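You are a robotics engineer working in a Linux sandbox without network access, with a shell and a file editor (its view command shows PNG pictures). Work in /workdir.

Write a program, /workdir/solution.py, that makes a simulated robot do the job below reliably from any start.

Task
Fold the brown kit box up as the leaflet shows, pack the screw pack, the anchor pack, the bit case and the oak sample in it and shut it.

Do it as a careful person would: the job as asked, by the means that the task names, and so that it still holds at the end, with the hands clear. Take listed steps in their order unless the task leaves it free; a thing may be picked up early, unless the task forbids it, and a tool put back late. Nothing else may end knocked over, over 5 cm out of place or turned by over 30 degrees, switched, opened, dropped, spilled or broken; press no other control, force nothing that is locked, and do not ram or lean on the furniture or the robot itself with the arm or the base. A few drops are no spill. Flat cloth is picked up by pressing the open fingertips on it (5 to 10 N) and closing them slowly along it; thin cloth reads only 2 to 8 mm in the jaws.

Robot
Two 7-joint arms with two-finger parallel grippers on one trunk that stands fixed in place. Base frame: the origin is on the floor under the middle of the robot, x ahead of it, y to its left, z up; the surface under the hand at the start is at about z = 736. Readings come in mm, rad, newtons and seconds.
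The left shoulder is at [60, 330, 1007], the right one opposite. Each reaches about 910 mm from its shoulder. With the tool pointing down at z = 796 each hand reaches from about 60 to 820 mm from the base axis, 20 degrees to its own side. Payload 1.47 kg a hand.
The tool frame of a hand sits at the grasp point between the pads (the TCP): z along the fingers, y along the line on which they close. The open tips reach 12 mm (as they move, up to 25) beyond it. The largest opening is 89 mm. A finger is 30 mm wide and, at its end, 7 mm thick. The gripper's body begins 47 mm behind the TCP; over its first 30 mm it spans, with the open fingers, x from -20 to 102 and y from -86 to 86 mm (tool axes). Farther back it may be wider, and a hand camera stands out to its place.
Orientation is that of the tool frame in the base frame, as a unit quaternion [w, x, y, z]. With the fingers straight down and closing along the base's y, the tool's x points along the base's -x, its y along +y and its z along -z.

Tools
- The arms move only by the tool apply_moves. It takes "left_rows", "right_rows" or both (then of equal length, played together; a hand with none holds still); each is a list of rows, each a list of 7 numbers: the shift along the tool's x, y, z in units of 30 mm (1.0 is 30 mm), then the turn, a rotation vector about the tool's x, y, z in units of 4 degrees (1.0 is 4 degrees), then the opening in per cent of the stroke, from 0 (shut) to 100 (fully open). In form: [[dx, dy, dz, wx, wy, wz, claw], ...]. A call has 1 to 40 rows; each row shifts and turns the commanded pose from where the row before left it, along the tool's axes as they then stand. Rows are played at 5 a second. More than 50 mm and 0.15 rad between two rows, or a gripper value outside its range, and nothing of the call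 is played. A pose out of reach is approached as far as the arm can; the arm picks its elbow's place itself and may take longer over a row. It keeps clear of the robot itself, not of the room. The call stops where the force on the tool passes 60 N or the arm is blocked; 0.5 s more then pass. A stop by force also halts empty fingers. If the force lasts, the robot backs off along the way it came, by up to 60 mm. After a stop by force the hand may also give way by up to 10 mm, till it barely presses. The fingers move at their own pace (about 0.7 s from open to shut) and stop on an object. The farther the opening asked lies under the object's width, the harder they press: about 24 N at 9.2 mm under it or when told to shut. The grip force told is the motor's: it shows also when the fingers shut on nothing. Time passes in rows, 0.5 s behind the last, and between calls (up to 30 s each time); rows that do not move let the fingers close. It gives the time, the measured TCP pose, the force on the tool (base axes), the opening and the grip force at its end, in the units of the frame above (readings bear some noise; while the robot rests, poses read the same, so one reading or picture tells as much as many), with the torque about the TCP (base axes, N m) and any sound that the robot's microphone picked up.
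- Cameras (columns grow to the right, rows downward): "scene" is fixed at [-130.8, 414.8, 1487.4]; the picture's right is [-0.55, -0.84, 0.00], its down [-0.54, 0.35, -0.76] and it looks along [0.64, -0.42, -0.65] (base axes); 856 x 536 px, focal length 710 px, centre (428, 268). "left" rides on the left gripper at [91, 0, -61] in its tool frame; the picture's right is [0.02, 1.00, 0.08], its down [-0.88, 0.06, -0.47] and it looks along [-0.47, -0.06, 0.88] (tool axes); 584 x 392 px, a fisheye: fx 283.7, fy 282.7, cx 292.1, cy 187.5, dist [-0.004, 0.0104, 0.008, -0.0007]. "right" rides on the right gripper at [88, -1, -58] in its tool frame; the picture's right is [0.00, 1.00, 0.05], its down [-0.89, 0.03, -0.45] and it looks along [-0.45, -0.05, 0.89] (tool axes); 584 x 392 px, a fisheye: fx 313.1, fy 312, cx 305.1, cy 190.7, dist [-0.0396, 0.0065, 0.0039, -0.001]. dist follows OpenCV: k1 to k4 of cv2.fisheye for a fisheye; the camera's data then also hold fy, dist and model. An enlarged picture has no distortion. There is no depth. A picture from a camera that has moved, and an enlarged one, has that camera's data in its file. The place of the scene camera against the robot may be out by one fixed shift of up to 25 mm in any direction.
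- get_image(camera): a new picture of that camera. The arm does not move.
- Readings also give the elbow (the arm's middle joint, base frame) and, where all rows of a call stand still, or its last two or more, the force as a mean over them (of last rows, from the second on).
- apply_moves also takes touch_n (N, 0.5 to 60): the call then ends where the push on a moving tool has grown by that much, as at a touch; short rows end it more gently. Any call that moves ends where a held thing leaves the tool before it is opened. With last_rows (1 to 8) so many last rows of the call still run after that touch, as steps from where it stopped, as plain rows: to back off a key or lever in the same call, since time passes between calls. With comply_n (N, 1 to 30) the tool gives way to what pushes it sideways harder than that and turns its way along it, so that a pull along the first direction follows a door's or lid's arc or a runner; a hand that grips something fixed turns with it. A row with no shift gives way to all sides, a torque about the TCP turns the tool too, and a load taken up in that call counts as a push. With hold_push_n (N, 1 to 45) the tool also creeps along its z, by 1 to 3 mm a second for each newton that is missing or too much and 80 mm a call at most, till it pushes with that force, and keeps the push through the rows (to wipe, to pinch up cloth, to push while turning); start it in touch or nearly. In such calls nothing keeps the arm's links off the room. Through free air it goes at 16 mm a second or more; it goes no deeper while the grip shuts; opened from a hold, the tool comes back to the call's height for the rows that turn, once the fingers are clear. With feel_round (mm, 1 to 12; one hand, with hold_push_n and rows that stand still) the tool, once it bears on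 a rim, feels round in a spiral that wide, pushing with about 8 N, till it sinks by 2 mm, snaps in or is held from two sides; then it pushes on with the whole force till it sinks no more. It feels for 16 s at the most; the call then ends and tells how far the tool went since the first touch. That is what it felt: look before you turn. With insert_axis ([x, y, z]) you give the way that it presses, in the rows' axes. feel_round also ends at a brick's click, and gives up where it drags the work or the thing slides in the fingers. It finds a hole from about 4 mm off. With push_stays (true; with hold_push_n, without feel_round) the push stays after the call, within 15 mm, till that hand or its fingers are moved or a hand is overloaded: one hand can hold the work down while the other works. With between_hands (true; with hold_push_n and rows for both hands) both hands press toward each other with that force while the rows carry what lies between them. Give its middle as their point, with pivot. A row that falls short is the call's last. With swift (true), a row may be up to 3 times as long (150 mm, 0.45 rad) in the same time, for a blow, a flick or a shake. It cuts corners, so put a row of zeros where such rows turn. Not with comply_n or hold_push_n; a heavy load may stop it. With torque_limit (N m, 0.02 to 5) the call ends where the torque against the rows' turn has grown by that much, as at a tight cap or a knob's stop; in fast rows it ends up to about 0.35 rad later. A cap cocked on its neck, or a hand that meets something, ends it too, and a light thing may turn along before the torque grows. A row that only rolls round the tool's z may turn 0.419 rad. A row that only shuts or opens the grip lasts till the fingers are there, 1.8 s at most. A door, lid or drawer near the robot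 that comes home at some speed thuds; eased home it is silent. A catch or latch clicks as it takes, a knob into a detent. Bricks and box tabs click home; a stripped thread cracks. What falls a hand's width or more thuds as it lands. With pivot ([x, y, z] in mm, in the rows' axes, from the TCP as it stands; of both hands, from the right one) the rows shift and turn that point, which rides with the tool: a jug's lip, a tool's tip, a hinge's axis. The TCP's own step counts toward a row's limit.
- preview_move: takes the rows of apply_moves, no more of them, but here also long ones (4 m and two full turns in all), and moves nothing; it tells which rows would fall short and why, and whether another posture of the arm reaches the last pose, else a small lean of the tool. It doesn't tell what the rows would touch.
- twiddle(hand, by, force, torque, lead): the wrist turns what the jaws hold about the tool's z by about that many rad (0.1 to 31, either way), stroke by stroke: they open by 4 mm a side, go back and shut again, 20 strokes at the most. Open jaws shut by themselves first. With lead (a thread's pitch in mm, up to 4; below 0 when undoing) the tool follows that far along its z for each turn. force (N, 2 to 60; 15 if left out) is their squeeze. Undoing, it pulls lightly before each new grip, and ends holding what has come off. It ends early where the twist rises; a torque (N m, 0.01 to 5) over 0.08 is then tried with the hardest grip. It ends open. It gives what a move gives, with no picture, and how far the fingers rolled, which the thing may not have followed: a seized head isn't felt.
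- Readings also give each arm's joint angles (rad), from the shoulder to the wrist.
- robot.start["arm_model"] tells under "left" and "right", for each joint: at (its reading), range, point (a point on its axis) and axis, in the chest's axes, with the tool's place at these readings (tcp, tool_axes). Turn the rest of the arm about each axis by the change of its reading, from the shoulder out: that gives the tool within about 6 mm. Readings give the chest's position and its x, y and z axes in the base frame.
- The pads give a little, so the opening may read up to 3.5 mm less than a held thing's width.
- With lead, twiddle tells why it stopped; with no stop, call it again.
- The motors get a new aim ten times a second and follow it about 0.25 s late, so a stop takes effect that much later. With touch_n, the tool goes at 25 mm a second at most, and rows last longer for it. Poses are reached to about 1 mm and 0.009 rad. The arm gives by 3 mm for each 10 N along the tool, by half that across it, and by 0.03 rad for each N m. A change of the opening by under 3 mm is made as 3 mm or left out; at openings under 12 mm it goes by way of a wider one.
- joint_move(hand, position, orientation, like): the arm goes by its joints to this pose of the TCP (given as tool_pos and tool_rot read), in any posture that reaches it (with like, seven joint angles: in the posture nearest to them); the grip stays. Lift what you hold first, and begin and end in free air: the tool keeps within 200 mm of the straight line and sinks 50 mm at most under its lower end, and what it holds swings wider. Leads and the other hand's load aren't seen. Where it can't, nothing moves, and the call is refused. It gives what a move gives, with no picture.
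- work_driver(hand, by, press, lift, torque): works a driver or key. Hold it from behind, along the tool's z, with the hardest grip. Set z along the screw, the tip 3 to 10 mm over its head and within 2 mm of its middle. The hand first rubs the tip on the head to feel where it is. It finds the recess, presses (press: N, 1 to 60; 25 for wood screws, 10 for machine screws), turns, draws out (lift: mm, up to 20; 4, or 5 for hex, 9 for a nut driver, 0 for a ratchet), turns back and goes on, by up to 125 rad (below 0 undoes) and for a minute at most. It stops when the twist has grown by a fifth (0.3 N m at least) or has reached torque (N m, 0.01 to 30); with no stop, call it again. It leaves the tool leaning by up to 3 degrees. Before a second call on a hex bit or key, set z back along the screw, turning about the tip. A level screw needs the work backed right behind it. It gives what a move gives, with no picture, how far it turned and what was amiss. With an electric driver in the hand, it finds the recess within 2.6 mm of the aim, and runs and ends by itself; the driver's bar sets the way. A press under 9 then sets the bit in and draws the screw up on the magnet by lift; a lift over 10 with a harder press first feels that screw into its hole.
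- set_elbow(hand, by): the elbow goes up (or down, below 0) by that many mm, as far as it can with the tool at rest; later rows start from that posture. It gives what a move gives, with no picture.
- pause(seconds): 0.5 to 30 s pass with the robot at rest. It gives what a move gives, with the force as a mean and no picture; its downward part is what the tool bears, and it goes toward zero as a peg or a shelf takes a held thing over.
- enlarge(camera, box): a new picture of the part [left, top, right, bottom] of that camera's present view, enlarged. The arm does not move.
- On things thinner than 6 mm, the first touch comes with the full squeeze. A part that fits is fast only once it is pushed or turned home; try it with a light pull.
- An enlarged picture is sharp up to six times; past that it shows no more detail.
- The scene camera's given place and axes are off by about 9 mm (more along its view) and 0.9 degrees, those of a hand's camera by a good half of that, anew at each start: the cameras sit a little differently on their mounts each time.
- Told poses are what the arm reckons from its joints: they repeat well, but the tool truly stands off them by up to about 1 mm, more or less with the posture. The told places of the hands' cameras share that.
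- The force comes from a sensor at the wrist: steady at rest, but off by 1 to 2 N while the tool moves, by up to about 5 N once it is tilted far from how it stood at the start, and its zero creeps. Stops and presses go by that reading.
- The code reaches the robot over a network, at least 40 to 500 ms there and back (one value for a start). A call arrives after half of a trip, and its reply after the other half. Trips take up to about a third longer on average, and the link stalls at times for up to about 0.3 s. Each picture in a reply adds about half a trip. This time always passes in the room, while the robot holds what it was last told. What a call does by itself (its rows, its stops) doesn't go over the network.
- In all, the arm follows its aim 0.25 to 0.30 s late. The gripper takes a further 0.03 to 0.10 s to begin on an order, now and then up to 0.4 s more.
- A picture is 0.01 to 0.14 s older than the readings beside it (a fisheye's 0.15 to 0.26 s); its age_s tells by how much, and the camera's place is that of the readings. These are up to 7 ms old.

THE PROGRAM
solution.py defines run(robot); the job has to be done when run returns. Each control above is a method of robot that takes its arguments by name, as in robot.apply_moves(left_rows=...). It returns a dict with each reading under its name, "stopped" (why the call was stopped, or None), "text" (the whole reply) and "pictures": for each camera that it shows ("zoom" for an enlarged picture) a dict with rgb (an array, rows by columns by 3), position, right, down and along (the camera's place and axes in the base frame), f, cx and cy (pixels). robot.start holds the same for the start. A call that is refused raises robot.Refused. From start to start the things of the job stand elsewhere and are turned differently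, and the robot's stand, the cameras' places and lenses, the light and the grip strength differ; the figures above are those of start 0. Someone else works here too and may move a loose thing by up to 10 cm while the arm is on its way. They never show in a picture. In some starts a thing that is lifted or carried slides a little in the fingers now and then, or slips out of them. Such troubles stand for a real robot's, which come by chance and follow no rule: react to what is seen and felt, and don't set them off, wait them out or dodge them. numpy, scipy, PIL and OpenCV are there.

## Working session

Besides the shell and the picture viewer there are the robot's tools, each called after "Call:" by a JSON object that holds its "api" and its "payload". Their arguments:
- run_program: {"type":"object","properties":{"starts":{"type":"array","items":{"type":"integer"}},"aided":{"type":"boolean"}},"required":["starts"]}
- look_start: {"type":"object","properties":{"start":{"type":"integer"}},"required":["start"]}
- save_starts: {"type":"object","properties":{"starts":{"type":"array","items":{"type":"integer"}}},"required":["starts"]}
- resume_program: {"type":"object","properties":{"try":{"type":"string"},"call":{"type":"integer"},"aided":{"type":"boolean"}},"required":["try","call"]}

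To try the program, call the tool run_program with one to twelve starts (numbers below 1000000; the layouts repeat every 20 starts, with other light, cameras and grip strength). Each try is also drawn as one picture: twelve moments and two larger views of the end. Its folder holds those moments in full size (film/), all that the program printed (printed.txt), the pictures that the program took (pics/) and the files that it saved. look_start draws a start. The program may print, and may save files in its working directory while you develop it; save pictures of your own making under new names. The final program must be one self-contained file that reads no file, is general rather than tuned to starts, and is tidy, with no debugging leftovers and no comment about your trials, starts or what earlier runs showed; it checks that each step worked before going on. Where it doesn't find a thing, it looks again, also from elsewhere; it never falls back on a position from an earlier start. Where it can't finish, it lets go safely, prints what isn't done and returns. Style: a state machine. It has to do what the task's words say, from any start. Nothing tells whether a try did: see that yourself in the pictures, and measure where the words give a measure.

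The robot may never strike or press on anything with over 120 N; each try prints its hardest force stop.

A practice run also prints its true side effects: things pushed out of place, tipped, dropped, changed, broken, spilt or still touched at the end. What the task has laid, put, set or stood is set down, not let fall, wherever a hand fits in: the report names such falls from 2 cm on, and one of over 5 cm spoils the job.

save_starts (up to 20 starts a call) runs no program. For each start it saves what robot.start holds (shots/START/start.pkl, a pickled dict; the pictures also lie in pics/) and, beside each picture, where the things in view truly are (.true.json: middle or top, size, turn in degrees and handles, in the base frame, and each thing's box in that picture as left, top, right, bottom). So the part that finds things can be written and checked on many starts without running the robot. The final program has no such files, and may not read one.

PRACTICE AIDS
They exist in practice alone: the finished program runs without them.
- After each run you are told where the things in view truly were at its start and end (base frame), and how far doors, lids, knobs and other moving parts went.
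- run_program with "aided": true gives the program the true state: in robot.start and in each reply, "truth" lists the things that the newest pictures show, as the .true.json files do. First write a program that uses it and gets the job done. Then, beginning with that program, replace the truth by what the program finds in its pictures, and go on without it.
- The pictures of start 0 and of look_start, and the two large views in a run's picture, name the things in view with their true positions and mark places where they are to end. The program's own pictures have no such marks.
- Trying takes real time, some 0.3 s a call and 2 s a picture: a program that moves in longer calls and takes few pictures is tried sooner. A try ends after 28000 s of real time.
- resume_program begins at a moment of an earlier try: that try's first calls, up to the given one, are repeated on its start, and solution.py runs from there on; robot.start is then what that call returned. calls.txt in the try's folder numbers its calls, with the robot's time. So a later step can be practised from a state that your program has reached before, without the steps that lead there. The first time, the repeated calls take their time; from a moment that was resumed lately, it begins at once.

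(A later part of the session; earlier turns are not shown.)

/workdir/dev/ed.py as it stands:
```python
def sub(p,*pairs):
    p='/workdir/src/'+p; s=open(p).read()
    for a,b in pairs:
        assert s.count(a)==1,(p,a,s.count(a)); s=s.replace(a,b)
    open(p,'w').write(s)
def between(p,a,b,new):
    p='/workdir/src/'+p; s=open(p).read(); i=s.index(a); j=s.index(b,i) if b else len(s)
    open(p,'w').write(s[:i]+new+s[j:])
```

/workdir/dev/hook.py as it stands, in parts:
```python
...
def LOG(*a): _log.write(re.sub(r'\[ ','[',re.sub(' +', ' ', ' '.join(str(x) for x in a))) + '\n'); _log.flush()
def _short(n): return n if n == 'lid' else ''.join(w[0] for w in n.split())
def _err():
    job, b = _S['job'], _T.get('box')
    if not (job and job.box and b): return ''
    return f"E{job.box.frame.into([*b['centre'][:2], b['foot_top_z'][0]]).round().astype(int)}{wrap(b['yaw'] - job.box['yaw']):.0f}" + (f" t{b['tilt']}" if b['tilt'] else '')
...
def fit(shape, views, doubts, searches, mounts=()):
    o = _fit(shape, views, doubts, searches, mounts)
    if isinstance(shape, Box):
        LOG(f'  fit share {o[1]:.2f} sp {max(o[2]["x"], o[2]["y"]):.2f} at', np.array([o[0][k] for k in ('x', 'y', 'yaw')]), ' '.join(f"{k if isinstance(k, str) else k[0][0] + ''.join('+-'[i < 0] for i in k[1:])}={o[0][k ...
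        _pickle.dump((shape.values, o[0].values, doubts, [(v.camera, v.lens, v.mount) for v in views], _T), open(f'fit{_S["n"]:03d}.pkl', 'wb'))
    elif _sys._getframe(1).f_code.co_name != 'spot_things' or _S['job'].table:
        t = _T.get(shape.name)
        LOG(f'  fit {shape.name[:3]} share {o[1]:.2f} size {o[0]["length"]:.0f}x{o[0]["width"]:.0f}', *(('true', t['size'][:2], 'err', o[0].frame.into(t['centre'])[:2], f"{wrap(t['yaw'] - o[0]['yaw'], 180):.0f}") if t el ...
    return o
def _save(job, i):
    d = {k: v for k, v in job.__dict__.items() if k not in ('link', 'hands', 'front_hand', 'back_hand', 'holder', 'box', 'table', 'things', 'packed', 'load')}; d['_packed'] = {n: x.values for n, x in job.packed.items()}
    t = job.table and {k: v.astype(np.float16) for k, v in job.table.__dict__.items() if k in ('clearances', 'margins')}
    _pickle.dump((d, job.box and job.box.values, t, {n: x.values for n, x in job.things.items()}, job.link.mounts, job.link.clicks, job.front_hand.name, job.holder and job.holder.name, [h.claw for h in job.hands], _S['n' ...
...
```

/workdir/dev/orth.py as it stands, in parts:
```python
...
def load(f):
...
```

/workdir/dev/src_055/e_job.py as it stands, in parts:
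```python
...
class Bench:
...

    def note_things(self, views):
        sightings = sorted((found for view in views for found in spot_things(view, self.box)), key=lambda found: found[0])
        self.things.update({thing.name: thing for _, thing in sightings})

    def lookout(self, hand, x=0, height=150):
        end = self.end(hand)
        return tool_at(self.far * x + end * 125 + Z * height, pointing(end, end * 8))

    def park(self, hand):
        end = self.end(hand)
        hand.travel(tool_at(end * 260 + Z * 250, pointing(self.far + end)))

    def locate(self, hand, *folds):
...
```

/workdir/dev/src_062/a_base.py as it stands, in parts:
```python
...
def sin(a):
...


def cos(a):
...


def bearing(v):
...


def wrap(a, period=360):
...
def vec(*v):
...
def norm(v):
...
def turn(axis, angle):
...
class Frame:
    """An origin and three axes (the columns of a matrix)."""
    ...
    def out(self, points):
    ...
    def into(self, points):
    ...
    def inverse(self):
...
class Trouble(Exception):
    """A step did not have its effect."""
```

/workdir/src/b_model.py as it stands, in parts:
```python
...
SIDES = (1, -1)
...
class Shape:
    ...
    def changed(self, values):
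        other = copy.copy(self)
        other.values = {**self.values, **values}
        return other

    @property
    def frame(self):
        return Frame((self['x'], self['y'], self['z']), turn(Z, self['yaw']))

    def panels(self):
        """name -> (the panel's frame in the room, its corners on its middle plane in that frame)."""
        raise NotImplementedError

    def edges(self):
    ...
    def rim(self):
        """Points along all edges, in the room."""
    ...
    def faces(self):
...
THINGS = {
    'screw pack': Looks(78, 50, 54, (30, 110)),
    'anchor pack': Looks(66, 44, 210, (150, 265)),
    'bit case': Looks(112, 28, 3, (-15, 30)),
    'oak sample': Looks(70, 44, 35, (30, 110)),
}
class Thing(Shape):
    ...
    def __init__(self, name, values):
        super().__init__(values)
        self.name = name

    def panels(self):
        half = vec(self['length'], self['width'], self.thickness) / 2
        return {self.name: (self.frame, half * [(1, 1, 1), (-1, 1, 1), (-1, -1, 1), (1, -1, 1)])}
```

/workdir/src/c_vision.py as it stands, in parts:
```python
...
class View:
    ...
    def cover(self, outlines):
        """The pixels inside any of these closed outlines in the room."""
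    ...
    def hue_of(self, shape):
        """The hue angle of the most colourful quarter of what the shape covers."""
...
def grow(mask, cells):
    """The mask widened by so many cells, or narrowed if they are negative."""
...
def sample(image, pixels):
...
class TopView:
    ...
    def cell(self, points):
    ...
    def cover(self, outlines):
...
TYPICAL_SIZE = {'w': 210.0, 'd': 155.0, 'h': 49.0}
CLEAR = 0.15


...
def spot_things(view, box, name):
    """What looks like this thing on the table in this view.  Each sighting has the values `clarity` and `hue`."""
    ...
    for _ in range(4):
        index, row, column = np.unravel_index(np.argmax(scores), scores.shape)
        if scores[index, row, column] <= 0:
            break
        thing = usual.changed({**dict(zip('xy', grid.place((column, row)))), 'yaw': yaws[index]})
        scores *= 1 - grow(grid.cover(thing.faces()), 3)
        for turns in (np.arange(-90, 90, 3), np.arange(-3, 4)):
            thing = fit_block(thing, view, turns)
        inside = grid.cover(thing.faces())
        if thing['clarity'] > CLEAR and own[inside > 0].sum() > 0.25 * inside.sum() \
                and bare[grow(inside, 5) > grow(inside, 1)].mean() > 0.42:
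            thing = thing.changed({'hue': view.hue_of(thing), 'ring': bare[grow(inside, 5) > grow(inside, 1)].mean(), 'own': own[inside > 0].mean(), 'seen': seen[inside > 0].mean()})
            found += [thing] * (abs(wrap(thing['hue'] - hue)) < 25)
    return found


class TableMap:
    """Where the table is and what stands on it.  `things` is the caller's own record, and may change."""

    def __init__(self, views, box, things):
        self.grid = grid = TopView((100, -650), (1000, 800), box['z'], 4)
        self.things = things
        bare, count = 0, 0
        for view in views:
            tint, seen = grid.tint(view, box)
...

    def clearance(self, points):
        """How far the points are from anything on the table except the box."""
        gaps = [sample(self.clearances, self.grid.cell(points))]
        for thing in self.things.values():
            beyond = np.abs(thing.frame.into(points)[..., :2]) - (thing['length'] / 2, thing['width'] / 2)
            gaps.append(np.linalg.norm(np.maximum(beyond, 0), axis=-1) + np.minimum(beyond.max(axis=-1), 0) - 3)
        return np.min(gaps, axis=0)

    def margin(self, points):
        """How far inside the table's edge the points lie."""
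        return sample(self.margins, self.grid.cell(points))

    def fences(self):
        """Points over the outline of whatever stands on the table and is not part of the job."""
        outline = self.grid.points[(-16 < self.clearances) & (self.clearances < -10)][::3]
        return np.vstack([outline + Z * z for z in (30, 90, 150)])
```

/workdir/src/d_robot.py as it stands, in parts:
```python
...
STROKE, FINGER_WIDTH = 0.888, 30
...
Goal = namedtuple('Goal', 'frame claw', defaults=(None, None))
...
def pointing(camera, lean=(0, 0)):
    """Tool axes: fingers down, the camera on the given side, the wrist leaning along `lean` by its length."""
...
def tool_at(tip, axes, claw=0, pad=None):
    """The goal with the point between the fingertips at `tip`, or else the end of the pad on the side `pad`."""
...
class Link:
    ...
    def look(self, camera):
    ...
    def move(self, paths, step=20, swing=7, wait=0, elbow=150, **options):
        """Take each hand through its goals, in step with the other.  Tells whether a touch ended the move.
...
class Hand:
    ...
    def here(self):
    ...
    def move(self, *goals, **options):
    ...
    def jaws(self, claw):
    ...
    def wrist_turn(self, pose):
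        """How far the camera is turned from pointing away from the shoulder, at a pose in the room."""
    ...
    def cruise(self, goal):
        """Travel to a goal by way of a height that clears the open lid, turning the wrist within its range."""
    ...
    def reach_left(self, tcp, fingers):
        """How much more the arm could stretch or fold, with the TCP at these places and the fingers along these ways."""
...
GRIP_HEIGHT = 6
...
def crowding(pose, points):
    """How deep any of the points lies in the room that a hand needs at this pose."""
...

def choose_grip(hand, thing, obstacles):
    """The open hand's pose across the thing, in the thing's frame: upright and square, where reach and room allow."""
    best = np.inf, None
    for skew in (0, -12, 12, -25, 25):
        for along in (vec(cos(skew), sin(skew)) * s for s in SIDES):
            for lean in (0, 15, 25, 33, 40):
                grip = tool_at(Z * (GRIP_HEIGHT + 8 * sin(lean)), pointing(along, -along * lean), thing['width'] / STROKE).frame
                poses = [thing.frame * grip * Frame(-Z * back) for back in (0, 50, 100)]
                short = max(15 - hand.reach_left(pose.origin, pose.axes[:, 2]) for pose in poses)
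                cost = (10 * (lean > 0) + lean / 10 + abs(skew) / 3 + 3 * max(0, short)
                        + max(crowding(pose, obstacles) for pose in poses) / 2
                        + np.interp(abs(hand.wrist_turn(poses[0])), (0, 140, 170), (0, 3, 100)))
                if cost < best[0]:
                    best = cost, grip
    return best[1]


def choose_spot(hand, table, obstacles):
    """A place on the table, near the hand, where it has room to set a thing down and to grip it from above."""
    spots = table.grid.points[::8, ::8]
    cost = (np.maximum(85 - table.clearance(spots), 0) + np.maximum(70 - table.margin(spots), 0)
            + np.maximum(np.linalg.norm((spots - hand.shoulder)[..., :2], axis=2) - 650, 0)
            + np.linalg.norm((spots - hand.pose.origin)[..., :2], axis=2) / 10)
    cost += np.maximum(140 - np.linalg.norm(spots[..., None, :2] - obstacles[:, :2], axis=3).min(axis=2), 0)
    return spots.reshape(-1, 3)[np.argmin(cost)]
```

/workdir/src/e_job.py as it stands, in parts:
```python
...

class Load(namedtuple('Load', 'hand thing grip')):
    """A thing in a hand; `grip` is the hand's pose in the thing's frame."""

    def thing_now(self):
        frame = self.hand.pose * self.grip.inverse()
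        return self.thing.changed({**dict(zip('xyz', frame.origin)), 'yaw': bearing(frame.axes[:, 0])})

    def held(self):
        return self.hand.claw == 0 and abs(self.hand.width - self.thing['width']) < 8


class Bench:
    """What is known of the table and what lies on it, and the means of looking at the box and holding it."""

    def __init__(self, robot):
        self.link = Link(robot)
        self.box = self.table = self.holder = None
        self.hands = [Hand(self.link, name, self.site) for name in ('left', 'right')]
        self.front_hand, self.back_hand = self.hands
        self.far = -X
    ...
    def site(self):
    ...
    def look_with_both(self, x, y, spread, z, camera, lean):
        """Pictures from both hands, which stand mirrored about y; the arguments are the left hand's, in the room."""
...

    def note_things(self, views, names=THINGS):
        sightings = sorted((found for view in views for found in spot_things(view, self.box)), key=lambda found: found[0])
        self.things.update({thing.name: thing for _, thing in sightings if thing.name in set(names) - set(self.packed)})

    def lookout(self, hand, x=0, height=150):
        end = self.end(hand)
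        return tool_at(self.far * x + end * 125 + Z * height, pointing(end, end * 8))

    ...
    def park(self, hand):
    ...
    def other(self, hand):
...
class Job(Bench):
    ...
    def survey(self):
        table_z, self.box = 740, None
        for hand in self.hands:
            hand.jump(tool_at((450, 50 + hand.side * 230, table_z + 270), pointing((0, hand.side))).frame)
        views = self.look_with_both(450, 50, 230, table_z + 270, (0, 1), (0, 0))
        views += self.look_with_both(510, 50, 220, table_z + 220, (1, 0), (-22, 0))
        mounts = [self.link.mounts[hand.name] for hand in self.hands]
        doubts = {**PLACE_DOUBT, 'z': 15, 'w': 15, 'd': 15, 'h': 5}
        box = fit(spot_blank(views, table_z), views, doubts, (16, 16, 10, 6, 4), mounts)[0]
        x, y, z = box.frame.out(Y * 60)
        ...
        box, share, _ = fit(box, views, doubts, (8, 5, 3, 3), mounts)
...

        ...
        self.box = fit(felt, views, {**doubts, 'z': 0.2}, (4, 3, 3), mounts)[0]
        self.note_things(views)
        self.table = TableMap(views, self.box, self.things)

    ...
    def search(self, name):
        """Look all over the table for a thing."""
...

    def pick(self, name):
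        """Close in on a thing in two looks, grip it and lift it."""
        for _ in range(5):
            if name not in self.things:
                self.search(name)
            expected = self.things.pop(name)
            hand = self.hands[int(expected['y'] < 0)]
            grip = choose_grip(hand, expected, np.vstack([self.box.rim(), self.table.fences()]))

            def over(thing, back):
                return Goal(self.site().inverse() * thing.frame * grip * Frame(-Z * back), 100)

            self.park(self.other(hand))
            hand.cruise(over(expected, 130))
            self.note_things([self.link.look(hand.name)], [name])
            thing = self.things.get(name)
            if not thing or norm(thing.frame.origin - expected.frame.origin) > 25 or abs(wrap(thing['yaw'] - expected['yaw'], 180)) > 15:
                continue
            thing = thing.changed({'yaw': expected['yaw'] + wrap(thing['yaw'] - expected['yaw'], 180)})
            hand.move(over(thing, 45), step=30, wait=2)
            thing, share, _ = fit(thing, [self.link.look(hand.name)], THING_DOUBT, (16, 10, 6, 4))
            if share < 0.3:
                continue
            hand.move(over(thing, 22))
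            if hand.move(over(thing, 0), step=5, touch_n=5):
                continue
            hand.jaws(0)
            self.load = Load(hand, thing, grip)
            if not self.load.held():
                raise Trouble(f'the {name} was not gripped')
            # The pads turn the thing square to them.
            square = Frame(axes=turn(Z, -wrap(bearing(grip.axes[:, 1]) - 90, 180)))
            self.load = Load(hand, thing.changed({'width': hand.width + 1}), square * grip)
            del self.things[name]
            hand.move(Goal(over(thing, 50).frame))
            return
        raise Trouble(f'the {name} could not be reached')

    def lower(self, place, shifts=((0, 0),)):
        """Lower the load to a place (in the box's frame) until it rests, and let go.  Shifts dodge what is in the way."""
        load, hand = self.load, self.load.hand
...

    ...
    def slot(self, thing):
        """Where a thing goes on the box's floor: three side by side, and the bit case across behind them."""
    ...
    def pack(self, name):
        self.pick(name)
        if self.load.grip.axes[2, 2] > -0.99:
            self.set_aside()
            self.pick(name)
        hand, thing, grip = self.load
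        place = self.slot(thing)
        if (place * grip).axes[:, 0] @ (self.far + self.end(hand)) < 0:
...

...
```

```bash
cd /workdir && cat > /tmp/e.py <<'E'
exec(open('dev/ed.py').read())
sub('c_vision.py',("CLEAR = 0.15\n",""))
between('c_vision.py',"        inside = grid.cover(thing.faces())\n","class TableMap:",'''        inside = grid.cover(thing.faces())
        ring = grow(inside, 5) > grow(inside, 1)
        if thing['clarity'] > 0.35 and own[inside > 0].sum() > 0.25 * inside.sum() and bare[ring].mean() > 0.42:
            found.append(thing.changed({'hue': view.hue_of(thing)}))
    return [thing for thing in found if abs(wrap(thing['hue'] - hue)) < 25]


''')
between('c_vision.py',"    def clearance(self, points):","    def margin(",'''    def clearance(self, points):
        """How far the points are from anything on the table except the box."""
        gaps = [thing.gap(points) - 3 for thing in self.things.values()]
        return np.min([sample(self.clearances, self.grid.cell(points)), *gaps], axis=0)

''')
sub('c_vision.py',("[::3]\n        return np.vstack([outline","[::3]\n        for thing in self.things.values():\n            outline = outline[thing.gap(outline) > 20]\n        return np.vstack([outline"))
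sub('b_model.py',("        self.name = name\n\n",'''        self.name = name

    def gap(self, points):
        """How far outside its outline the points lie, seen from above."""
        beyond = np.abs(self.frame.into(points)[..., :2]) - (self['length'] / 2, self['width'] / 2)
        return np.linalg.norm(np.maximum(beyond, 0), axis=-1) + np.minimum(beyond.max(axis=-1), 0)

    def misfit(self, known):
        """How unlike its name this sighting is, and how far from where that thing is known to lie."""
        looks = THINGS[self.name]
        moved = min(norm(self.frame.origin - known[self.name].frame.origin), 150) if self.name in known else 0
        return (abs(wrap(self['hue'] - looks.hue)) / 10 + abs(self['length'] + self['width'] - looks.length - looks.width) / 8
                + moved / 50 - 4 * self['clarity'])

'''))
between('d_robot.py',"def choose_grip(","def choose_spot(",'''def finger_room(thing, others):
    """Where the fingers have room beside a thing: a frame on it, with y along the jaws, and their opening."""
    length, width = thing['length'], thing['width']
    holds = [(Frame(X * shift * length), width) for shift in (0, 0.3, -0.3, 0.45, -0.45)] + [(Frame(axes=turn(Z, 90)), length)]
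    options = [(hold, across + spare) for hold, across in holds for spare in (26, 16, 9) if across + spare < 100 * STROKE]

    def room(option):
        hold, opening = option
        tips = [(x, s * (opening / 2 + y), 0) for x in (-15, 0, 15) for y in (0, 8) for s in SIDES]
        return min([3, *[other.gap((thing.frame * hold).out(tips)).min() for other in others]])

    return max(options, key=room)


def choose_grip(hand, hold, obstacles):
    """The hand's pose in the frame of a hold: upright and square, where reach and room allow."""
    best = np.inf, None
    for skew in (0, -12, 12, -25, 25):
        for along in (vec(cos(skew), sin(skew)) * s for s in SIDES):
            for lean in (0, 15, 25, 33, 40):
                grip = tool_at(Z * (GRIP_HEIGHT + 8 * sin(lean)), pointing(along, -along * lean), 45).frame
                poses = [hold * grip * Frame(-Z * back) for back in (0, 50, 100)]
                short = max(15 - hand.reach_left(pose.origin, pose.axes[:, 2]) for pose in poses)
                cost = (10 * (lean > 0) + lean / 10 + abs(skew) / 3 + 3 * max(0, short)
                        + max(crowding(pose, obstacles) for pose in poses) / 2
                        + np.interp(abs(hand.wrist_turn(poses[0])), (0, 140, 170), (0, 3, 100)))
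                if cost < best[0]:
                    best = cost, grip
    return best[1]


''')
between('e_job.py',"    def note_things(","    def lookout(",'''    def note_things(self, views):
        """Update where the things lie that show in these views, and return those."""
        sightings = [thing for view in views for name in THINGS if name not in self.packed
                     for thing in spot_things(view, self.box, name)]
        seen = {}
        for thing in sorted(sightings, key=lambda thing: thing.misfit(self.things)):
            if all(other.gap(thing.frame.origin) > 8 for other in seen.values()):
                seen.setdefault(thing.name, thing)
        self.things.update(seen)
        return seen

''')
sub('e_job.py',("hand.side * 230, table_z + 270), pointing((0, hand.side))).frame)\n","hand.side * 420, table_z + 270), pointing((0, hand.side))).frame)\n        ends = self.look_with_both(450, 50, 420, table_z + 270, (0, 1), (0, 0))\n"),
("        self.note_things(views)\n        self.table = TableMap(views,","        self.note_things(views + ends)\n        self.table = TableMap(views + ends,"))
between('e_job.py',"    def pick(self, name):","    def lower(",'''    def pick(self, name):
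        """Close in on a thing in two looks, grip it and lift it."""
        for _ in range(5):
            if name not in self.things:
                self.search(name)
            thing = self.things[name]
            hand = self.hands[int(thing['y'] < 0)]
            hold, opening = finger_room(thing, [other for other in self.things.values() if other is not thing])
            stance = choose_grip(hand, thing.frame * hold, np.vstack([self.box.rim(), self.table.fences()]))
            skew = wrap(bearing(stance.axes[:, 1]) - 90, 180)

            def over(back):
                pose = self.site().inverse() * thing.frame * hold * stance * Frame(-Z * back)
                return Goal(pose, 100 if back > 30 else min(100, (opening + abs(skew)) / STROKE))

            self.park(self.other(hand))
            hand.cruise(over(130))
            if not (thing := self.confirm(hand, thing)):
                continue
            hand.move(over(45), step=30, wait=2)
            if not (thing := self.confirm(hand, thing)):
                continue
            hand.move(over(22), wait=2)
            if hand.move(over(0), step=5, touch_n=5):
                continue
            hand.jaws(0)
            if hand.width < 12:
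                continue
            # The pads turn the thing square to them.
            self.load = Load(hand, self.things.pop(name), hold * Frame(axes=turn(Z, -skew)) * stance, hand.width)
            hand.move(Goal(over(50).frame))
            return
        raise Trouble(f'the {name} could not be gripped')

    def confirm(self, hand, expected):
        """The thing as this hand sees it now, if it lies about as expected."""
        thing = self.note_things([self.link.look(hand.name)]).get(expected.name)
        if not thing:
            del self.things[expected.name]
            return None
        turned = wrap(thing['yaw'] - expected['yaw'], 180)
        if abs(turned) > 15 or norm(thing.frame.origin - expected.frame.origin) > 25:
            return None
        return thing.changed({'yaw': expected['yaw'] + turned})

''')
between('e_job.py',"class Load(","class Bench:",'''class Load(namedtuple('Load', 'hand thing grip width')):
    """A thing in a hand; `grip` is the hand's pose in the thing's frame, and `width` the opening at which it holds."""

    def thing_now(self):
        frame = self.hand.pose * self.grip.inverse()
        return self.thing.changed({**dict(zip('xyz', frame.origin)), 'yaw': bearing(frame.axes[:, 0])})

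    def held(self):
        return self.hand.claw == 0 and abs(self.hand.width - self.width) < 8

    def plain(self):
        """Whether it is held from straight above, across its middle."""
        return abs(self.grip.axes[0, 0]) > 0.99 and abs(self.grip.origin[0]) < 1


''')
sub('e_job.py',("        if self.load.grip.axes[2, 2] > -0.99:\n","        if not self.load.plain():\n"),
("        hand, thing, grip = self.load\n        place = self.slot(thing)","        hand, thing, grip, width = self.load\n        place = self.slot(thing.changed({'width': width + 1}))"))
E
python3 /tmp/e.py && python3 - <<'E'
s=open('/workdir/dev/hook.py').read()
i=s.index("    elif _sys._getframe(1)"); j=s.index("def _save")
s=s[:i]+'''    return o
_note = Bench.note_things
def _noted(self, views):
    seen = _note(self, views); out = []
    for n, x in seen.items():
        t = _T.get(n)
        out.append(f'{n[:3]} {x["length"]:.0f}x{x["width"]:.0f} c{x["clarity"]:.1f} ' + (f'e{x.frame.into(t["centre"])[:2].round().astype(int)}{wrap(t["yaw"] - x["yaw"], 180):.0f}' if t else f'at{x.frame.origin[:2].round()}'))
    LOG('  seen', '; '.join(out)); return seen
Bench.note_things = _noted
'''+s[j:]
open('/workdir/dev/hook.py','w').write(s)
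E
grep -n "def lower" -A18 src/e_job.py; dev/b retry
```

```text
582:    def lower(self, place, shifts=((0, 0),)):
583-        """Lower the load to a place (in the box's frame) until it rests, and let go.  Shifts dodge what is in the way."""
584-        load, hand = self.load, self.load.hand
585-        for shift in shifts:
586-            above, below = [Goal(Frame((*shift, z)) * place * load.grip) for z in (27, -5)]
587-            hand.move(above, step=25)
588-            if not load.held():
589-                raise Trouble(f'the {load.thing.name} slipped from the fingers')
590-            hand.move(below, step=4, touch_n=4)
591-            if hand.here.origin[2] - below.frame.origin[2] < 13:
592-                break
593-        hand.push(-Z, 3, wait=4)
594-        thing = load.thing_now().changed({'z': self.box['z'] + place.origin[2]})
595-        self.load = None
596-        hand.release(8)
597-        return thing
598-
599-    def set_aside(self):
600-        """Set the load down on the table, where it can be gripped from above."""
```

```bash
cd /workdir && cat > /tmp/e.py <<'E'
exec(open('dev/ed.py').read())
sub('e_job.py',('''            if hand.here.origin[2] - below.frame.origin[2] < 13:
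                break
''','''            height = hand.here.origin[2] - (place * load.grip).origin[2]
            if height < 8:
                break
        if height > 22:
            raise Trouble(f'something is in the way of the {load.thing.name}')
'''))
E
python3 /tmp/e.py && dev/b retry && cp -r src dev/src_063
```

```text
(no output)
```

Call:
{"api": "run_program", "payload": {"starts": [216,218,219,220,210,211], "aided": true}}

```text
start 216: the program ran to its end; ended at 293 s after 136 calls; force stops 0; side effects: none; picture: runs/063_start216/film.png
truly, at the start (base frame, mm): brown kit box middle [414.0, 149.0, 751.0], turned 174.0 degrees; screw pack middle [674.0, -204.0, 758.0], turned 66.0 degrees; brown kit box inside top [414.0, 147.0, 753.0], turned 174.0 degrees; anchor pack middle [637.0, 389.0, 759.0], turned 37.0 degrees; bit case middle [466.0, -331.0, 758.0], turned -6.0 degrees; oak sample middle [522.0, 517.0, 759.0], turned 113.0 degrees; brown kit box lid flap middle [384.0, -142.0, 751.0], turned to 0.0 degrees (shut 90.0, open 0.0); brown kit box lid middle [394.0, -50.0, 751.0], turned to 0.0 degrees (shut 90.0, open 0.0); brown kit box left lid wing middle [519.0, -66.0, 751.0], turned to 0.0 degrees (shut 90.0, open 0.0); brown kit box back wall middle [404.0, 47.0, 751.0], turned to -0.0 degrees (shut 90.0, open 0.0); brown kit box left back ear middle [540.0, 34.0, 751.0], turned to 0.0 degrees (shut 90.0, open 0.0); brown kit box right lid wing middle [268.0, -40.0, 751.0], turned to 0.0 degrees (shut 90.0, open 0.0); brown kit box inner wall middle [431.0, 309.0, 751.0], turned to -0.0 degrees (shut 90.0, open 0.0); brown kit box wall top middle [428.0, 281.0, 751.0], turned to -0.0 degrees (shut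 90.0, open 0.0); brown kit box front wall middle [425.0, 251.0, 751.0], turned to -0.0 degrees (shut 90.0, open 0.0); brown kit box right front ear middle [289.0, 267.0, 751.0], turned to -0.0 degrees (shut 90.0, open 0.0)
truly, at the end (base frame, mm): brown kit box middle [384.0, 116.0, 751.0], turned -180.0 degrees; screw pack middle [674.0, -204.0, 758.0], turned 66.0 degrees; brown kit box inside top [384.0, 114.0, 753.0], turned -180.0 degrees; anchor pack middle [637.0, 389.0, 759.0], turned 37.0 degrees; bit case middle [466.0, -331.0, 758.0], turned -6.0 degrees; oak sample middle [522.0, 517.0, 759.0], turned 113.0 degrees; brown kit box right front ear middle [265.0, 220.0, 776.0], turned to 0.0 degrees (shut 90.0, open 0.0); brown kit box left back ear middle [475.0, 43.0, 785.0], turned to 89.1 degrees (shut 90.0, open 0.0); brown kit box right back ear middle [294.0, 43.0, 784.0], turned to 89.2 degrees (shut 90.0, open 0.0); brown kit box back wall middle [384.0, 13.0, 751.0], turned to 0.0 degrees (shut 90.0, open 0.0); brown kit box right side middle [266.0, 116.0, 776.0], turned to 73.7 degrees (shut 90.0, open 0.0); brown kit box left side middle [503.0, 116.0, 776.0], turned to 71.6 degrees (shut 90.0, open 0.0); brown kit box lid middle [384.0, -84.0, 751.0], turned to -0.0 degrees (shut 90.0, open 0.0); brown kit box front wall middle [383.0, 219.0, 751.0], turned to 0.0 degrees (shut 90.0, open 0.0); brown kit box wall top middle [383.0, 248.0, 751.0], turned to -0.0 degrees (shut 90.0, open 0.0); brown kit box inner wall middle [383.0, 277.0, 751.0], turned to -0.0 degrees (shut 90.0, open 0.0)
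truly, parts that move: brown kit box lid flap turns from 90 (shut) to 0 (open) degrees: 0 at the start, 0 to 0 on the way, -0 at the end; brown kit box lid turns from 90 (shut) to 0 (open) degrees: 0 at the start, -0.1 to 0 on the way, -0 at the end; brown kit box left lid wing turns from 90 (shut) to 0 (open) degrees: 0 at the start, 0 to 0 on the way, 0 at the end; brown kit box back wall turns from 90 (shut) to 0 (open) degrees: -0 at the start, -0 to 0.1 on the way, 0 at the end; brown kit box left back ear turns from 90 (shut) to 0 (open) degrees: 0 at the start, -1.5 to 156.8 on the way, 89.1 at the end; brown kit box right lid wing turns from 90 (shut) to 0 (open) degrees: 0 at the start, 0 to 0 on the way, 0 at the end; brown kit box inner wall turns from 90 (shut) to 0 (open) degrees: -0 at the start, -0 to -0 on the way, -0 at the end; brown kit box wall top turns from 90 (shut) to 0 (open) degrees: -0 at the start, -0 to -0 on the way, -0 at the end
Stopped, because the left hand fell 46 mm short. Not done: folding the front ears, creasing the inner wall, rolling the front wall, locking the tabs, raising the back wall, folding the lid's wings, folding the lid's flap, packing the screw pack, packing the anchor pack, packing the bit case, packing the oak sample, shutting the lid.

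start 218: the program ran to its end; ended at 431 s after 213 calls; force stops 0; side effects: none; picture: runs/063_start218/film.png
truly, at the start (base frame, mm): brown kit box middle [536.0, 81.0, 750.0], turned 162.0 degrees; screw pack middle [611.0, 435.0, 758.0], turned 98.0 degrees; brown kit box inside top [535.0, 80.0, 752.0], turned 162.0 degrees; anchor pack middle [577.0, -334.0, 758.0], turned 127.0 degrees; bit case middle [733.0, -324.0, 758.0], turned 10.0 degrees; oak sample middle [753.0, 338.0, 758.0], turned -70.0 degrees; brown kit box lid flap middle [450.0, -188.0, 750.0], turned to 0.0 degrees (shut 90.0, open 0.0); brown kit box right front ear middle [443.0, 219.0, 750.0], turned to -0.0 degrees (shut 90.0, open 0.0); brown kit box lid middle [477.0, -102.0, 750.0], turned to -0.0 degrees (shut 90.0, open 0.0); brown kit box right side middle [412.0, 121.0, 750.0], turned to 0.0 degrees (shut 90.0, open 0.0); brown kit box left lid wing middle [590.0, -142.0, 750.0], turned to 0.0 degrees (shut 90.0, open 0.0); brown kit box right lid wing middle [362.0, -69.0, 750.0], turned to 0.0 degrees (shut 90.0, open 0.0); brown kit box front wall middle [566.0, 176.0, 750.0], turned to -0.0 degrees (shut 90.0, open 0.0); brown kit box wall top middle [574.0, 201.0, 750.0], turned to -0.0 degrees (shut 90.0, open 0.0); brown kit box right back ear middle [382.0, 27.0, 750.0], turned to 0.0 degrees (shut 90.0, open 0.0); brown kit box inner wall middle [582.0, 226.0, 750.0], turned to 0.0 degrees (shut 90.0, open 0.0)
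truly, at the end (base frame, mm): brown kit box middle [498.0, 80.0, 750.0], turned -179.0 degrees; screw pack middle [611.0, 435.0, 758.0], turned 98.0 degrees; brown kit box inside top [498.0, 78.0, 752.0], turned -179.0 degrees; anchor pack middle [577.0, -334.0, 758.0], turned 127.0 degrees; bit case middle [733.0, -324.0, 758.0], turned 10.0 degrees; oak sample middle [753.0, 338.0, 758.0], turned -70.0 degrees; brown kit box right back ear middle [412.0, 6.0, 779.0], turned to 89.3 degrees (shut 90.0, open 0.0); brown kit box inner wall middle [496.0, 189.0, 812.0], turned to -0.3 degrees (shut 90.0, open 0.0); brown kit box right side middle [386.0, 78.0, 773.0], turned to 76.8 degrees (shut 90.0, open 0.0); brown kit box wall top middle [496.0, 189.0, 786.0], turned to 46.0 degrees (shut 90.0, open 0.0); brown kit box left front ear middle [581.0, 161.0, 781.0], turned to 76.5 degrees (shut 90.0, open 0.0); brown kit box right front ear middle [414.0, 158.0, 780.0], turned to 77.2 degrees (shut 90.0, open 0.0); brown kit box front wall middle [496.0, 172.0, 767.0], turned to 44.2 degrees (shut 90.0, open 0.0); brown kit box back wall middle [499.0, -19.0, 750.0], turned to -0.0 degrees (shut 90.0, open 0.0); brown kit box right lid wing middle [381.0, -118.0, 750.0], turned to 0.0 degrees (shut 90.0, open 0.0); brown kit box left side middle [611.0, 81.0, 773.0], turned to 73.2 degrees (shut 90.0, open 0.0)
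truly, parts that move: brown kit box lid flap turns from 90 (shut) to 0 (open) degrees: 0 at the start, 0 to 0 on the way, -0 at the end; brown kit box right front ear turns from 90 (shut) to 0 (open) degrees: -0 at the start, -0 to 150.9 on the way, 77.2 at the end; brown kit box lid turns from 90 (shut) to 0 (open) degrees: -0 at the start, -0.1 to -0 on the way, 0 at the end; brown kit box right side turns from 90 (shut) to 0 (open) degrees: 0 at the start, 0 to 132.1 on the way, 76.8 at the end; brown kit box left lid wing turns from 90 (shut) to 0 (open) degrees: 0 at the start, 0 to 0 on the way, 0 at the end; brown kit box right lid wing turns from 90 (shut) to 0 (open) degrees: 0 at the start, 0 to 0 on the way, 0 at the end; brown kit box front wall turns from 90 (shut) to 0 (open) degrees: -0 at the start, -0 to 86.7 on the way, 44.2 at the end; brown kit box wall top turns from 90 (shut) to 0 (open) degrees: -0 at the start, -0.9 to 89.2 on the way, 46 at the end
Stopped, because the box was not seen as expected. Not done: rolling the front wall, locking the tabs, raising the back wall, folding the lid's wings, folding the lid's flap, packing the screw pack, packing the anchor pack, packing the bit case, packing the oak sample, shutting the lid.

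start 219: the program ran to its end; ended at 789 s after 397 calls; force stops 0; side effects: none; picture: runs/063_start219/film.png
truly, at the start (base frame, mm): brown kit box middle [410.0, 166.0, 740.0], turned 169.0 degrees; screw pack middle [589.0, 433.0, 748.0], turned -69.0 degrees; brown kit box inside top [410.0, 165.0, 742.0], turned 169.0 degrees; anchor pack middle [465.0, -294.0, 748.0], turned -85.0 degrees; bit case middle [363.0, -195.0, 747.0], turned 153.0 degrees; oak sample middle [589.0, 560.0, 748.0], turned 90.0 degrees; brown kit box inner wall middle [441.0, 327.0, 740.0], turned to -0.0 degrees (shut 90.0, open 0.0); brown kit box lid middle [371.0, -40.0, 740.0], turned to 0.0 degrees (shut 90.0, open 0.0); brown kit box wall top middle [436.0, 300.0, 740.0], turned to -0.0 degrees (shut 90.0, open 0.0); brown kit box lid flap middle [352.0, -136.0, 740.0], turned to 0.0 degrees (shut 90.0, open 0.0); brown kit box left lid wing middle [485.0, -65.0, 740.0], turned to 0.0 degrees (shut 90.0, open 0.0); brown kit box back wall middle [390.0, 61.0, 740.0], turned to -0.0 degrees (shut 90.0, open 0.0); brown kit box front wall middle [431.0, 272.0, 740.0], turned to -0.0 degrees (shut 90.0, open 0.0); brown kit box right lid wing middle [255.0, -21.0, 740.0], turned to 0.0 degrees (shut 90.0, open 0.0); brown kit box left front ear middle [556.0, 249.0, 740.0], turned to -0.0 degrees (shut 90.0, open 0.0); brown kit box left back ear middle [515.0, 37.0, 740.0], turned to 0.0 degrees (shut 90.0, open 0.0)
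truly, at the end (base frame, mm): brown kit box inside top [450.0, 180.0, 742.0], turned -177.0 degrees; brown kit box wall top middle [446.0, 261.0, 790.0], turned to 90.2 degrees (shut 90.0, open 0.0); brown kit box front wall middle [446.0, 265.0, 765.0], turned to 89.4 degrees (shut 90.0, open 0.0); brown kit box back wall middle [454.0, 98.0, 765.0], turned to 87.6 degrees (shut 90.0, open 0.0); brown kit box inner wall middle [446.0, 258.0, 766.0], turned to 89.0 degrees (shut 90.0, open 0.0); brown kit box lid flap middle [446.0, 253.0, 763.0], turned to 84.9 degrees (shut 90.0, open 0.0); brown kit box lid middle [450.0, 175.0, 787.0], turned to 94.8 degrees (shut 90.0, open 0.0); brown kit box right lid wing middle [353.0, 173.0, 768.0], turned to 92.9 degrees (shut 90.0, open 0.0); brown kit box right side middle [347.0, 177.0, 765.0], turned to 89.6 degrees (shut 90.0, open 0.0); brown kit box left side middle [552.0, 187.0, 765.0], turned to 89.6 degrees (shut 90.0, open 0.0); leaflet middle [758.0, 128.0, 872.0], turned -90.0 degrees
truly, parts that move: brown kit box inner wall turns from 90 (shut) to 0 (open) degrees: -0 at the start, -1.3 to 99.5 on the way, 89 at the end; brown kit box lid turns from 90 (shut) to 0 (open) degrees: 0 at the start, -0.8 to 94.8 on the way, 94.8 at the end; brown kit box wall top turns from 90 (shut) to 0 (open) degrees: -0 at the start, -1.1 to 98 on the way, 90.2 at the end; brown kit box lid flap turns from 90 (shut) to 0 (open) degrees: 0 at the start, -0.6 to 104.3 on the way, 84.9 at the end; brown kit box left lid wing turns from 90 (shut) to 0 (open) degrees: 0 at the start, 0 to 168.3 on the way, 92.7 at the end; brown kit box back wall turns from 90 (shut) to 0 (open) degrees: -0 at the start, -0 to 90.5 on the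 way, 87.6 at the end; brown kit box front wall turns from 90 (shut) to 0 (open) degrees: -0 at the start, -0 to 90.5 on the way, 89.4 at the end; brown kit box right lid wing turns from 90 (shut) to 0 (open) degrees: 0 at the start, -0.6 to 169.2 on the way, 92.9 at the end

start 220: the program ran to its end; ended at 170 s after 94 calls; force stops 0; side effects: none; picture: runs/063_start220/film.png
truly, at the start (base frame, mm): brown kit box middle [477.0, 32.0, 738.0], turned 141.0 degrees; screw pack middle [778.0, -273.0, 745.0], turned 60.0 degrees; brown kit box inside top [476.0, 31.0, 739.0], turned 141.0 degrees; anchor pack middle [453.0, 421.0, 746.0], turned -161.0 degrees; bit case middle [550.0, 312.0, 746.0], turned 163.0 degrees; oak sample middle [588.0, -276.0, 745.0], turned -9.0 degrees; brown kit box right front ear middle [442.0, 198.0, 738.0], turned to -0.0 degrees (shut 90.0, open 0.0); brown kit box inner wall middle [582.0, 160.0, 738.0], turned to -0.0 degrees (shut 90.0, open 0.0); brown kit box wall top middle [563.0, 137.0, 738.0], turned to -0.0 degrees (shut 90.0, open 0.0); brown kit box front wall middle [544.0, 114.0, 738.0], turned to -0.0 degrees (shut 90.0, open 0.0); brown kit box right side middle [374.0, 116.0, 738.0], turned to 0.0 degrees (shut 90.0, open 0.0); brown kit box right back ear middle [308.0, 35.0, 738.0], turned to 0.0 degrees (shut 90.0, open 0.0); brown kit box left front ear middle [647.0, 29.0, 738.0], turned to -0.0 degrees (shut 90.0, open 0.0); brown kit box back wall middle [410.0, -50.0, 738.0], turned to -0.0 degrees (shut 90.0, open 0.0); brown kit box left side middle [580.0, -53.0, 738.0], turned to 0.0 degrees (shut 90.0, open 0.0); leaflet middle [813.0, 30.0, 869.0], turned -76.0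 degrees
truly, at the end (base frame, mm): brown kit box middle [453.0, 52.0, 738.0], turned -179.0 degrees; screw pack middle [778.0, -273.0, 745.0], turned 60.0 degrees; brown kit box inside top [453.0, 51.0, 740.0], turned -179.0 degrees; anchor pack middle [453.0, 421.0, 746.0], turned -161.0 degrees; bit case middle [550.0, 312.0, 746.0], turned 163.0 degrees; oak sample middle [588.0, -276.0, 745.0], turned -9.0 degrees; brown kit box back wall middle [454.0, -53.0, 738.0], turned to -0.0 degrees (shut 90.0, open 0.0); brown kit box left back ear middle [566.0, -51.0, 764.0], turned to -0.9 degrees (shut 90.0, open 0.0); brown kit box left side middle [565.0, 54.0, 764.0], turned to 77.6 degrees (shut 90.0, open 0.0); brown kit box left front ear middle [564.0, 160.0, 764.0], turned to -0.9 degrees (shut 90.0, open 0.0); brown kit box wall top middle [452.0, 188.0, 738.0], turned to -0.0 degrees (shut 90.0, open 0.0); brown kit box front wall middle [452.0, 158.0, 738.0], turned to 0.1 degrees (shut 90.0, open 0.0); brown kit box inner wall middle [451.0, 218.0, 738.0], turned to 0.0 degrees (shut 90.0, open 0.0); brown kit box right back ear middle [321.0, -54.0, 738.0], turned to 0.0 degrees (shut 90.0, open 0.0); brown kit box lid middle [455.0, -154.0, 738.0], turned to -0.0 degrees (shut 90.0, open 0.0); brown kit box right side middle [320.0, 51.0, 738.0], turned to 0.0 degrees (shut 90.0, open 0.0)
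truly, parts that move: brown kit box right front ear turns from 90 (shut) to 0 (open) degrees: -0 at the start, -0 to -0 on the way, 0 at the end; brown kit box inner wall turns from 90 (shut) to 0 (open) degrees: -0 at the start, -0 to -0 on the way, 0 at the end; brown kit box wall top turns from 90 (shut) to 0 (open) degrees: -0 at the start, -0 to -0 on the way, -0 at the end; brown kit box front wall turns from 90 (shut) to 0 (open) degrees: -0 at the start, -0 to 0.1 on the way, 0.1 at the end; brown kit box right side turns from 90 (shut) to 0 (open) degrees: 0 at the start, 0 to 0 on the way, 0 at the end; brown kit box right back ear turns from 90 (shut) to 0 (open) degrees: 0 at the start, 0 to 0 on the way, 0 at the end; brown kit box left front ear turns from 90 (shut) to 0 (open) degrees: -0 at the start, -0.9 to -0 on the way, -0.9 at the end; brown kit box back wall turns from 90 (shut) to 0 (open) degrees: -0 at the start, -0 to -0 on the way, -0 at the end
Stopped, because the box was not seen as expected. Not done: folding the far side wall, folding the near side wall, folding the back ears, folding the front ears, creasing the inner wall, rolling the front wall, locking the tabs, raising the back wall, folding the lid's wings, folding the lid's flap, packing the screw pack, packing the anchor pack, packing the bit case, packing the oak sample, shutting the lid.

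start 210: the program ran to its end; ended at 721 s after 388 calls; force stops 0; side effects: none; picture: runs/063_start210/film.png
truly, at the start (base frame, mm): brown kit box middle [510.0, 31.0, 741.0], turned 175.0 degrees; screw pack middle [511.0, -420.0, 749.0], turned -160.0 degrees; brown kit box inside top [510.0, 29.0, 743.0], turned 175.0 degrees; anchor pack middle [487.0, -346.0, 748.0], turned 99.0 degrees; bit case middle [463.0, 323.0, 748.0], turned -118.0 degrees; oak sample middle [744.0, 393.0, 749.0], turned 161.0 degrees; brown kit box lid flap middle [486.0, -237.0, 741.0], turned to 0.0 degrees (shut 90.0, open 0.0); brown kit box right lid wing middle [370.0, -144.0, 741.0], turned to 0.0 degrees (shut 90.0, open 0.0); brown kit box lid middle [494.0, -153.0, 741.0], turned to 0.0 degrees (shut 90.0, open 0.0); brown kit box right front ear middle [386.0, 142.0, 741.0], turned to -0.0 degrees (shut 90.0, open 0.0); brown kit box right back ear middle [369.0, -51.0, 741.0], turned to 0.0 degrees (shut 90.0, open 0.0); brown kit box back wall middle [502.0, -63.0, 741.0], turned to -0.0 degrees (shut 90.0, open 0.0); brown kit box inner wall middle [523.0, 177.0, 741.0], turned to -0.0 degrees (shut 90.0, open 0.0); brown kit box wall top middle [521.0, 151.0, 741.0], turned to -0.0 degrees (shut 90.0, open 0.0); brown kit box front wall middle [518.0, 125.0, 741.0], turned to -0.0 degrees (shut 90.0, open 0.0); brown kit box left lid wing middle [616.0, -166.0, 741.0], turned to 0.0 degrees (shut 90.0, open 0.0)
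truly, at the end (base frame, mm): brown kit box inside top [453.0, 77.0, 743.0], turned -180.0 degrees; brown kit box wall top middle [452.0, 147.0, 786.0], turned to 89.2 degrees (shut 90.0, open 0.0); brown kit box front wall middle [452.0, 151.0, 764.0], turned to 89.3 degrees (shut 90.0, open 0.0); brown kit box back wall middle [453.0, 5.0, 764.0], turned to 87.3 degrees (shut 90.0, open 0.0); brown kit box inner wall middle [452.0, 144.0, 764.0], turned to 89.9 degrees (shut 90.0, open 0.0); brown kit box lid flap middle [452.0, 139.0, 765.0], turned to 85.5 degrees (shut 90.0, open 0.0); brown kit box lid middle [453.0, 71.0, 785.0], turned to 94.1 degrees (shut 90.0, open 0.0); brown kit box right lid wing middle [345.0, 73.0, 768.0], turned to 87.6 degrees (shut 90.0, open 0.0); brown kit box right side middle [342.0, 78.0, 764.0], turned to 89.7 degrees (shut 90.0, open 0.0); brown kit box left side middle [564.0, 79.0, 764.0], turned to 89.4 degrees (shut 90.0, open 0.0)
truly, parts that move: brown kit box lid flap turns from 90 (shut) to 0 (open) degrees: 0 at the start, -0.8 to 97.8 on the way, 85.5 at the end; brown kit box right lid wing turns from 90 (shut) to 0 (open) degrees: 0 at the start, 0 to 167.9 on the way, 87.6 at the end; brown kit box lid turns from 90 (shut) to 0 (open) degrees: 0 at the start, -0.2 to 94.1 on the way, 94.1 at the end; brown kit box right front ear turns from 90 (shut) to 0 (open) degrees: -0 at the start, -0 to 152.6 on the way, 89.6 at the end; brown kit box right back ear turns from 90 (shut) to 0 (open) degrees: 0 at the start, 0 to 158.5 on the way, 89.4 at the end; brown kit box back wall turns from 90 (shut) to 0 (open) degrees: -0 at the start, -0 to 90.6 on the way, 87.3 at the end; brown kit box inner wall turns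 from 90 (shut) to 0 (open) degrees: -0 at the start, -1.2 to 106.1 on the way, 89.9 at the end; brown kit box wall top turns from 90 (shut) to 0 (open) degrees: -0 at the start, -1 to 98.4 on the way, 89.2 at the end

start 211: the program ran to its end; ended at 648 s after 364 calls; force stops 0; side effects: none; picture: runs/063_start211/film.png
truly, at the start (base frame, mm): brown kit box middle [419.0, 63.0, 747.0], turned 161.0 degrees; screw pack middle [346.0, -322.0, 755.0], turned -138.0 degrees; brown kit box inside top [418.0, 61.0, 749.0], turned 161.0 degrees; anchor pack middle [547.0, 476.0, 755.0], turned -121.0 degrees; bit case middle [476.0, -296.0, 755.0], turned -20.0 degrees; oak sample middle [425.0, 338.0, 755.0], turned -11.0 degrees; brown kit box inner wall middle [467.0, 204.0, 747.0], turned to 0.0 degrees (shut 90.0, open 0.0); brown kit box wall top middle [459.0, 180.0, 747.0], turned to -0.0 degrees (shut 90.0, open 0.0); brown kit box right front ear middle [336.0, 198.0, 747.0], turned to -0.0 degrees (shut 90.0, open 0.0); brown kit box lid middle [358.0, -117.0, 747.0], turned to 0.0 degrees (shut 90.0, open 0.0); brown kit box back wall middle [387.0, -29.0, 747.0], turned to -0.0 degrees (shut 90.0, open 0.0); brown kit box front wall middle [451.0, 155.0, 747.0], turned to -0.0 degrees (shut 90.0, open 0.0); brown kit box left lid wing middle [463.0, -156.0, 747.0], turned to 0.0 degrees (shut 90.0, open 0.0); brown kit box left back ear middle [503.0, -68.0, 747.0], turned to 0.0 degrees (shut 90.0, open 0.0); brown kit box lid flap middle [329.0, -200.0, 747.0], turned to 0.0 degrees (shut 90.0, open 0.0); brown kit box right lid wing middle [250.0, -83.0, 747.0], turned to 0.0 degrees (shut 90.0, open 0.0)
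truly, at the end (base frame, mm): brown kit box wall top middle [412.0, 145.0, 792.0], turned to 90.4 degrees (shut 90.0, open 0.0); brown kit box front wall middle [412.0, 148.0, 770.0], turned to 89.3 degrees (shut 90.0, open 0.0); brown kit box inner wall middle [412.0, 141.0, 770.0], turned to 88.7 degrees (shut 90.0, open 0.0); brown kit box back wall middle [419.0, -4.0, 770.0], turned to 87.3 degrees (shut 90.0, open 0.0); brown kit box lid middle [416.0, 65.0, 789.0], turned to 95.2 degrees (shut 90.0, open 0.0); brown kit box right lid wing middle [320.0, 63.0, 772.0], turned to 91.9 degrees (shut 90.0, open 0.0); brown kit box right side middle [315.0, 68.0, 770.0], turned to 89.7 degrees (shut 90.0, open 0.0); brown kit box left side middle [515.0, 77.0, 770.0], turned to 89.6 degrees (shut 90.0, open 0.0); leaflet middle [741.0, 27.0, 878.0], turned -85.0 degrees
truly, parts that move: brown kit box inner wall turns from 90 (shut) to 0 (open) degrees: 0 at the start, -0.5 to 100.4 on the way, 88.7 at the end; brown kit box wall top turns from 90 (shut) to 0 (open) degrees: -0 at the start, -0.9 to 98.2 on the way, 90.4 at the end; brown kit box right front ear turns from 90 (shut) to 0 (open) degrees: -0 at the start, -0 to 150.5 on the way, 89.6 at the end; brown kit box lid turns from 90 (shut) to 0 (open) degrees: 0 at the start, -0.3 to 95.2 on the way, 95.2 at the end; brown kit box back wall turns from 90 (shut) to 0 (open) degrees: -0 at the start, -0 to 90.6 on the way, 87.3 at the end; brown kit box front wall turns from 90 (shut) to 0 (open) degrees: -0 at the start, -0 to 90.6 on the way, 89.3 at the end; brown kit box left lid wing turns from 90 (shut) to 0 (open) degrees: 0 at the start, 0 to 163.1 on the way, 88.1 at the end; brown kit box left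 back ear turns from 90 (shut) to 0 (open) degrees: 0 at the start, -0.7 to 159.2 on the way, 89.4 at the end
```

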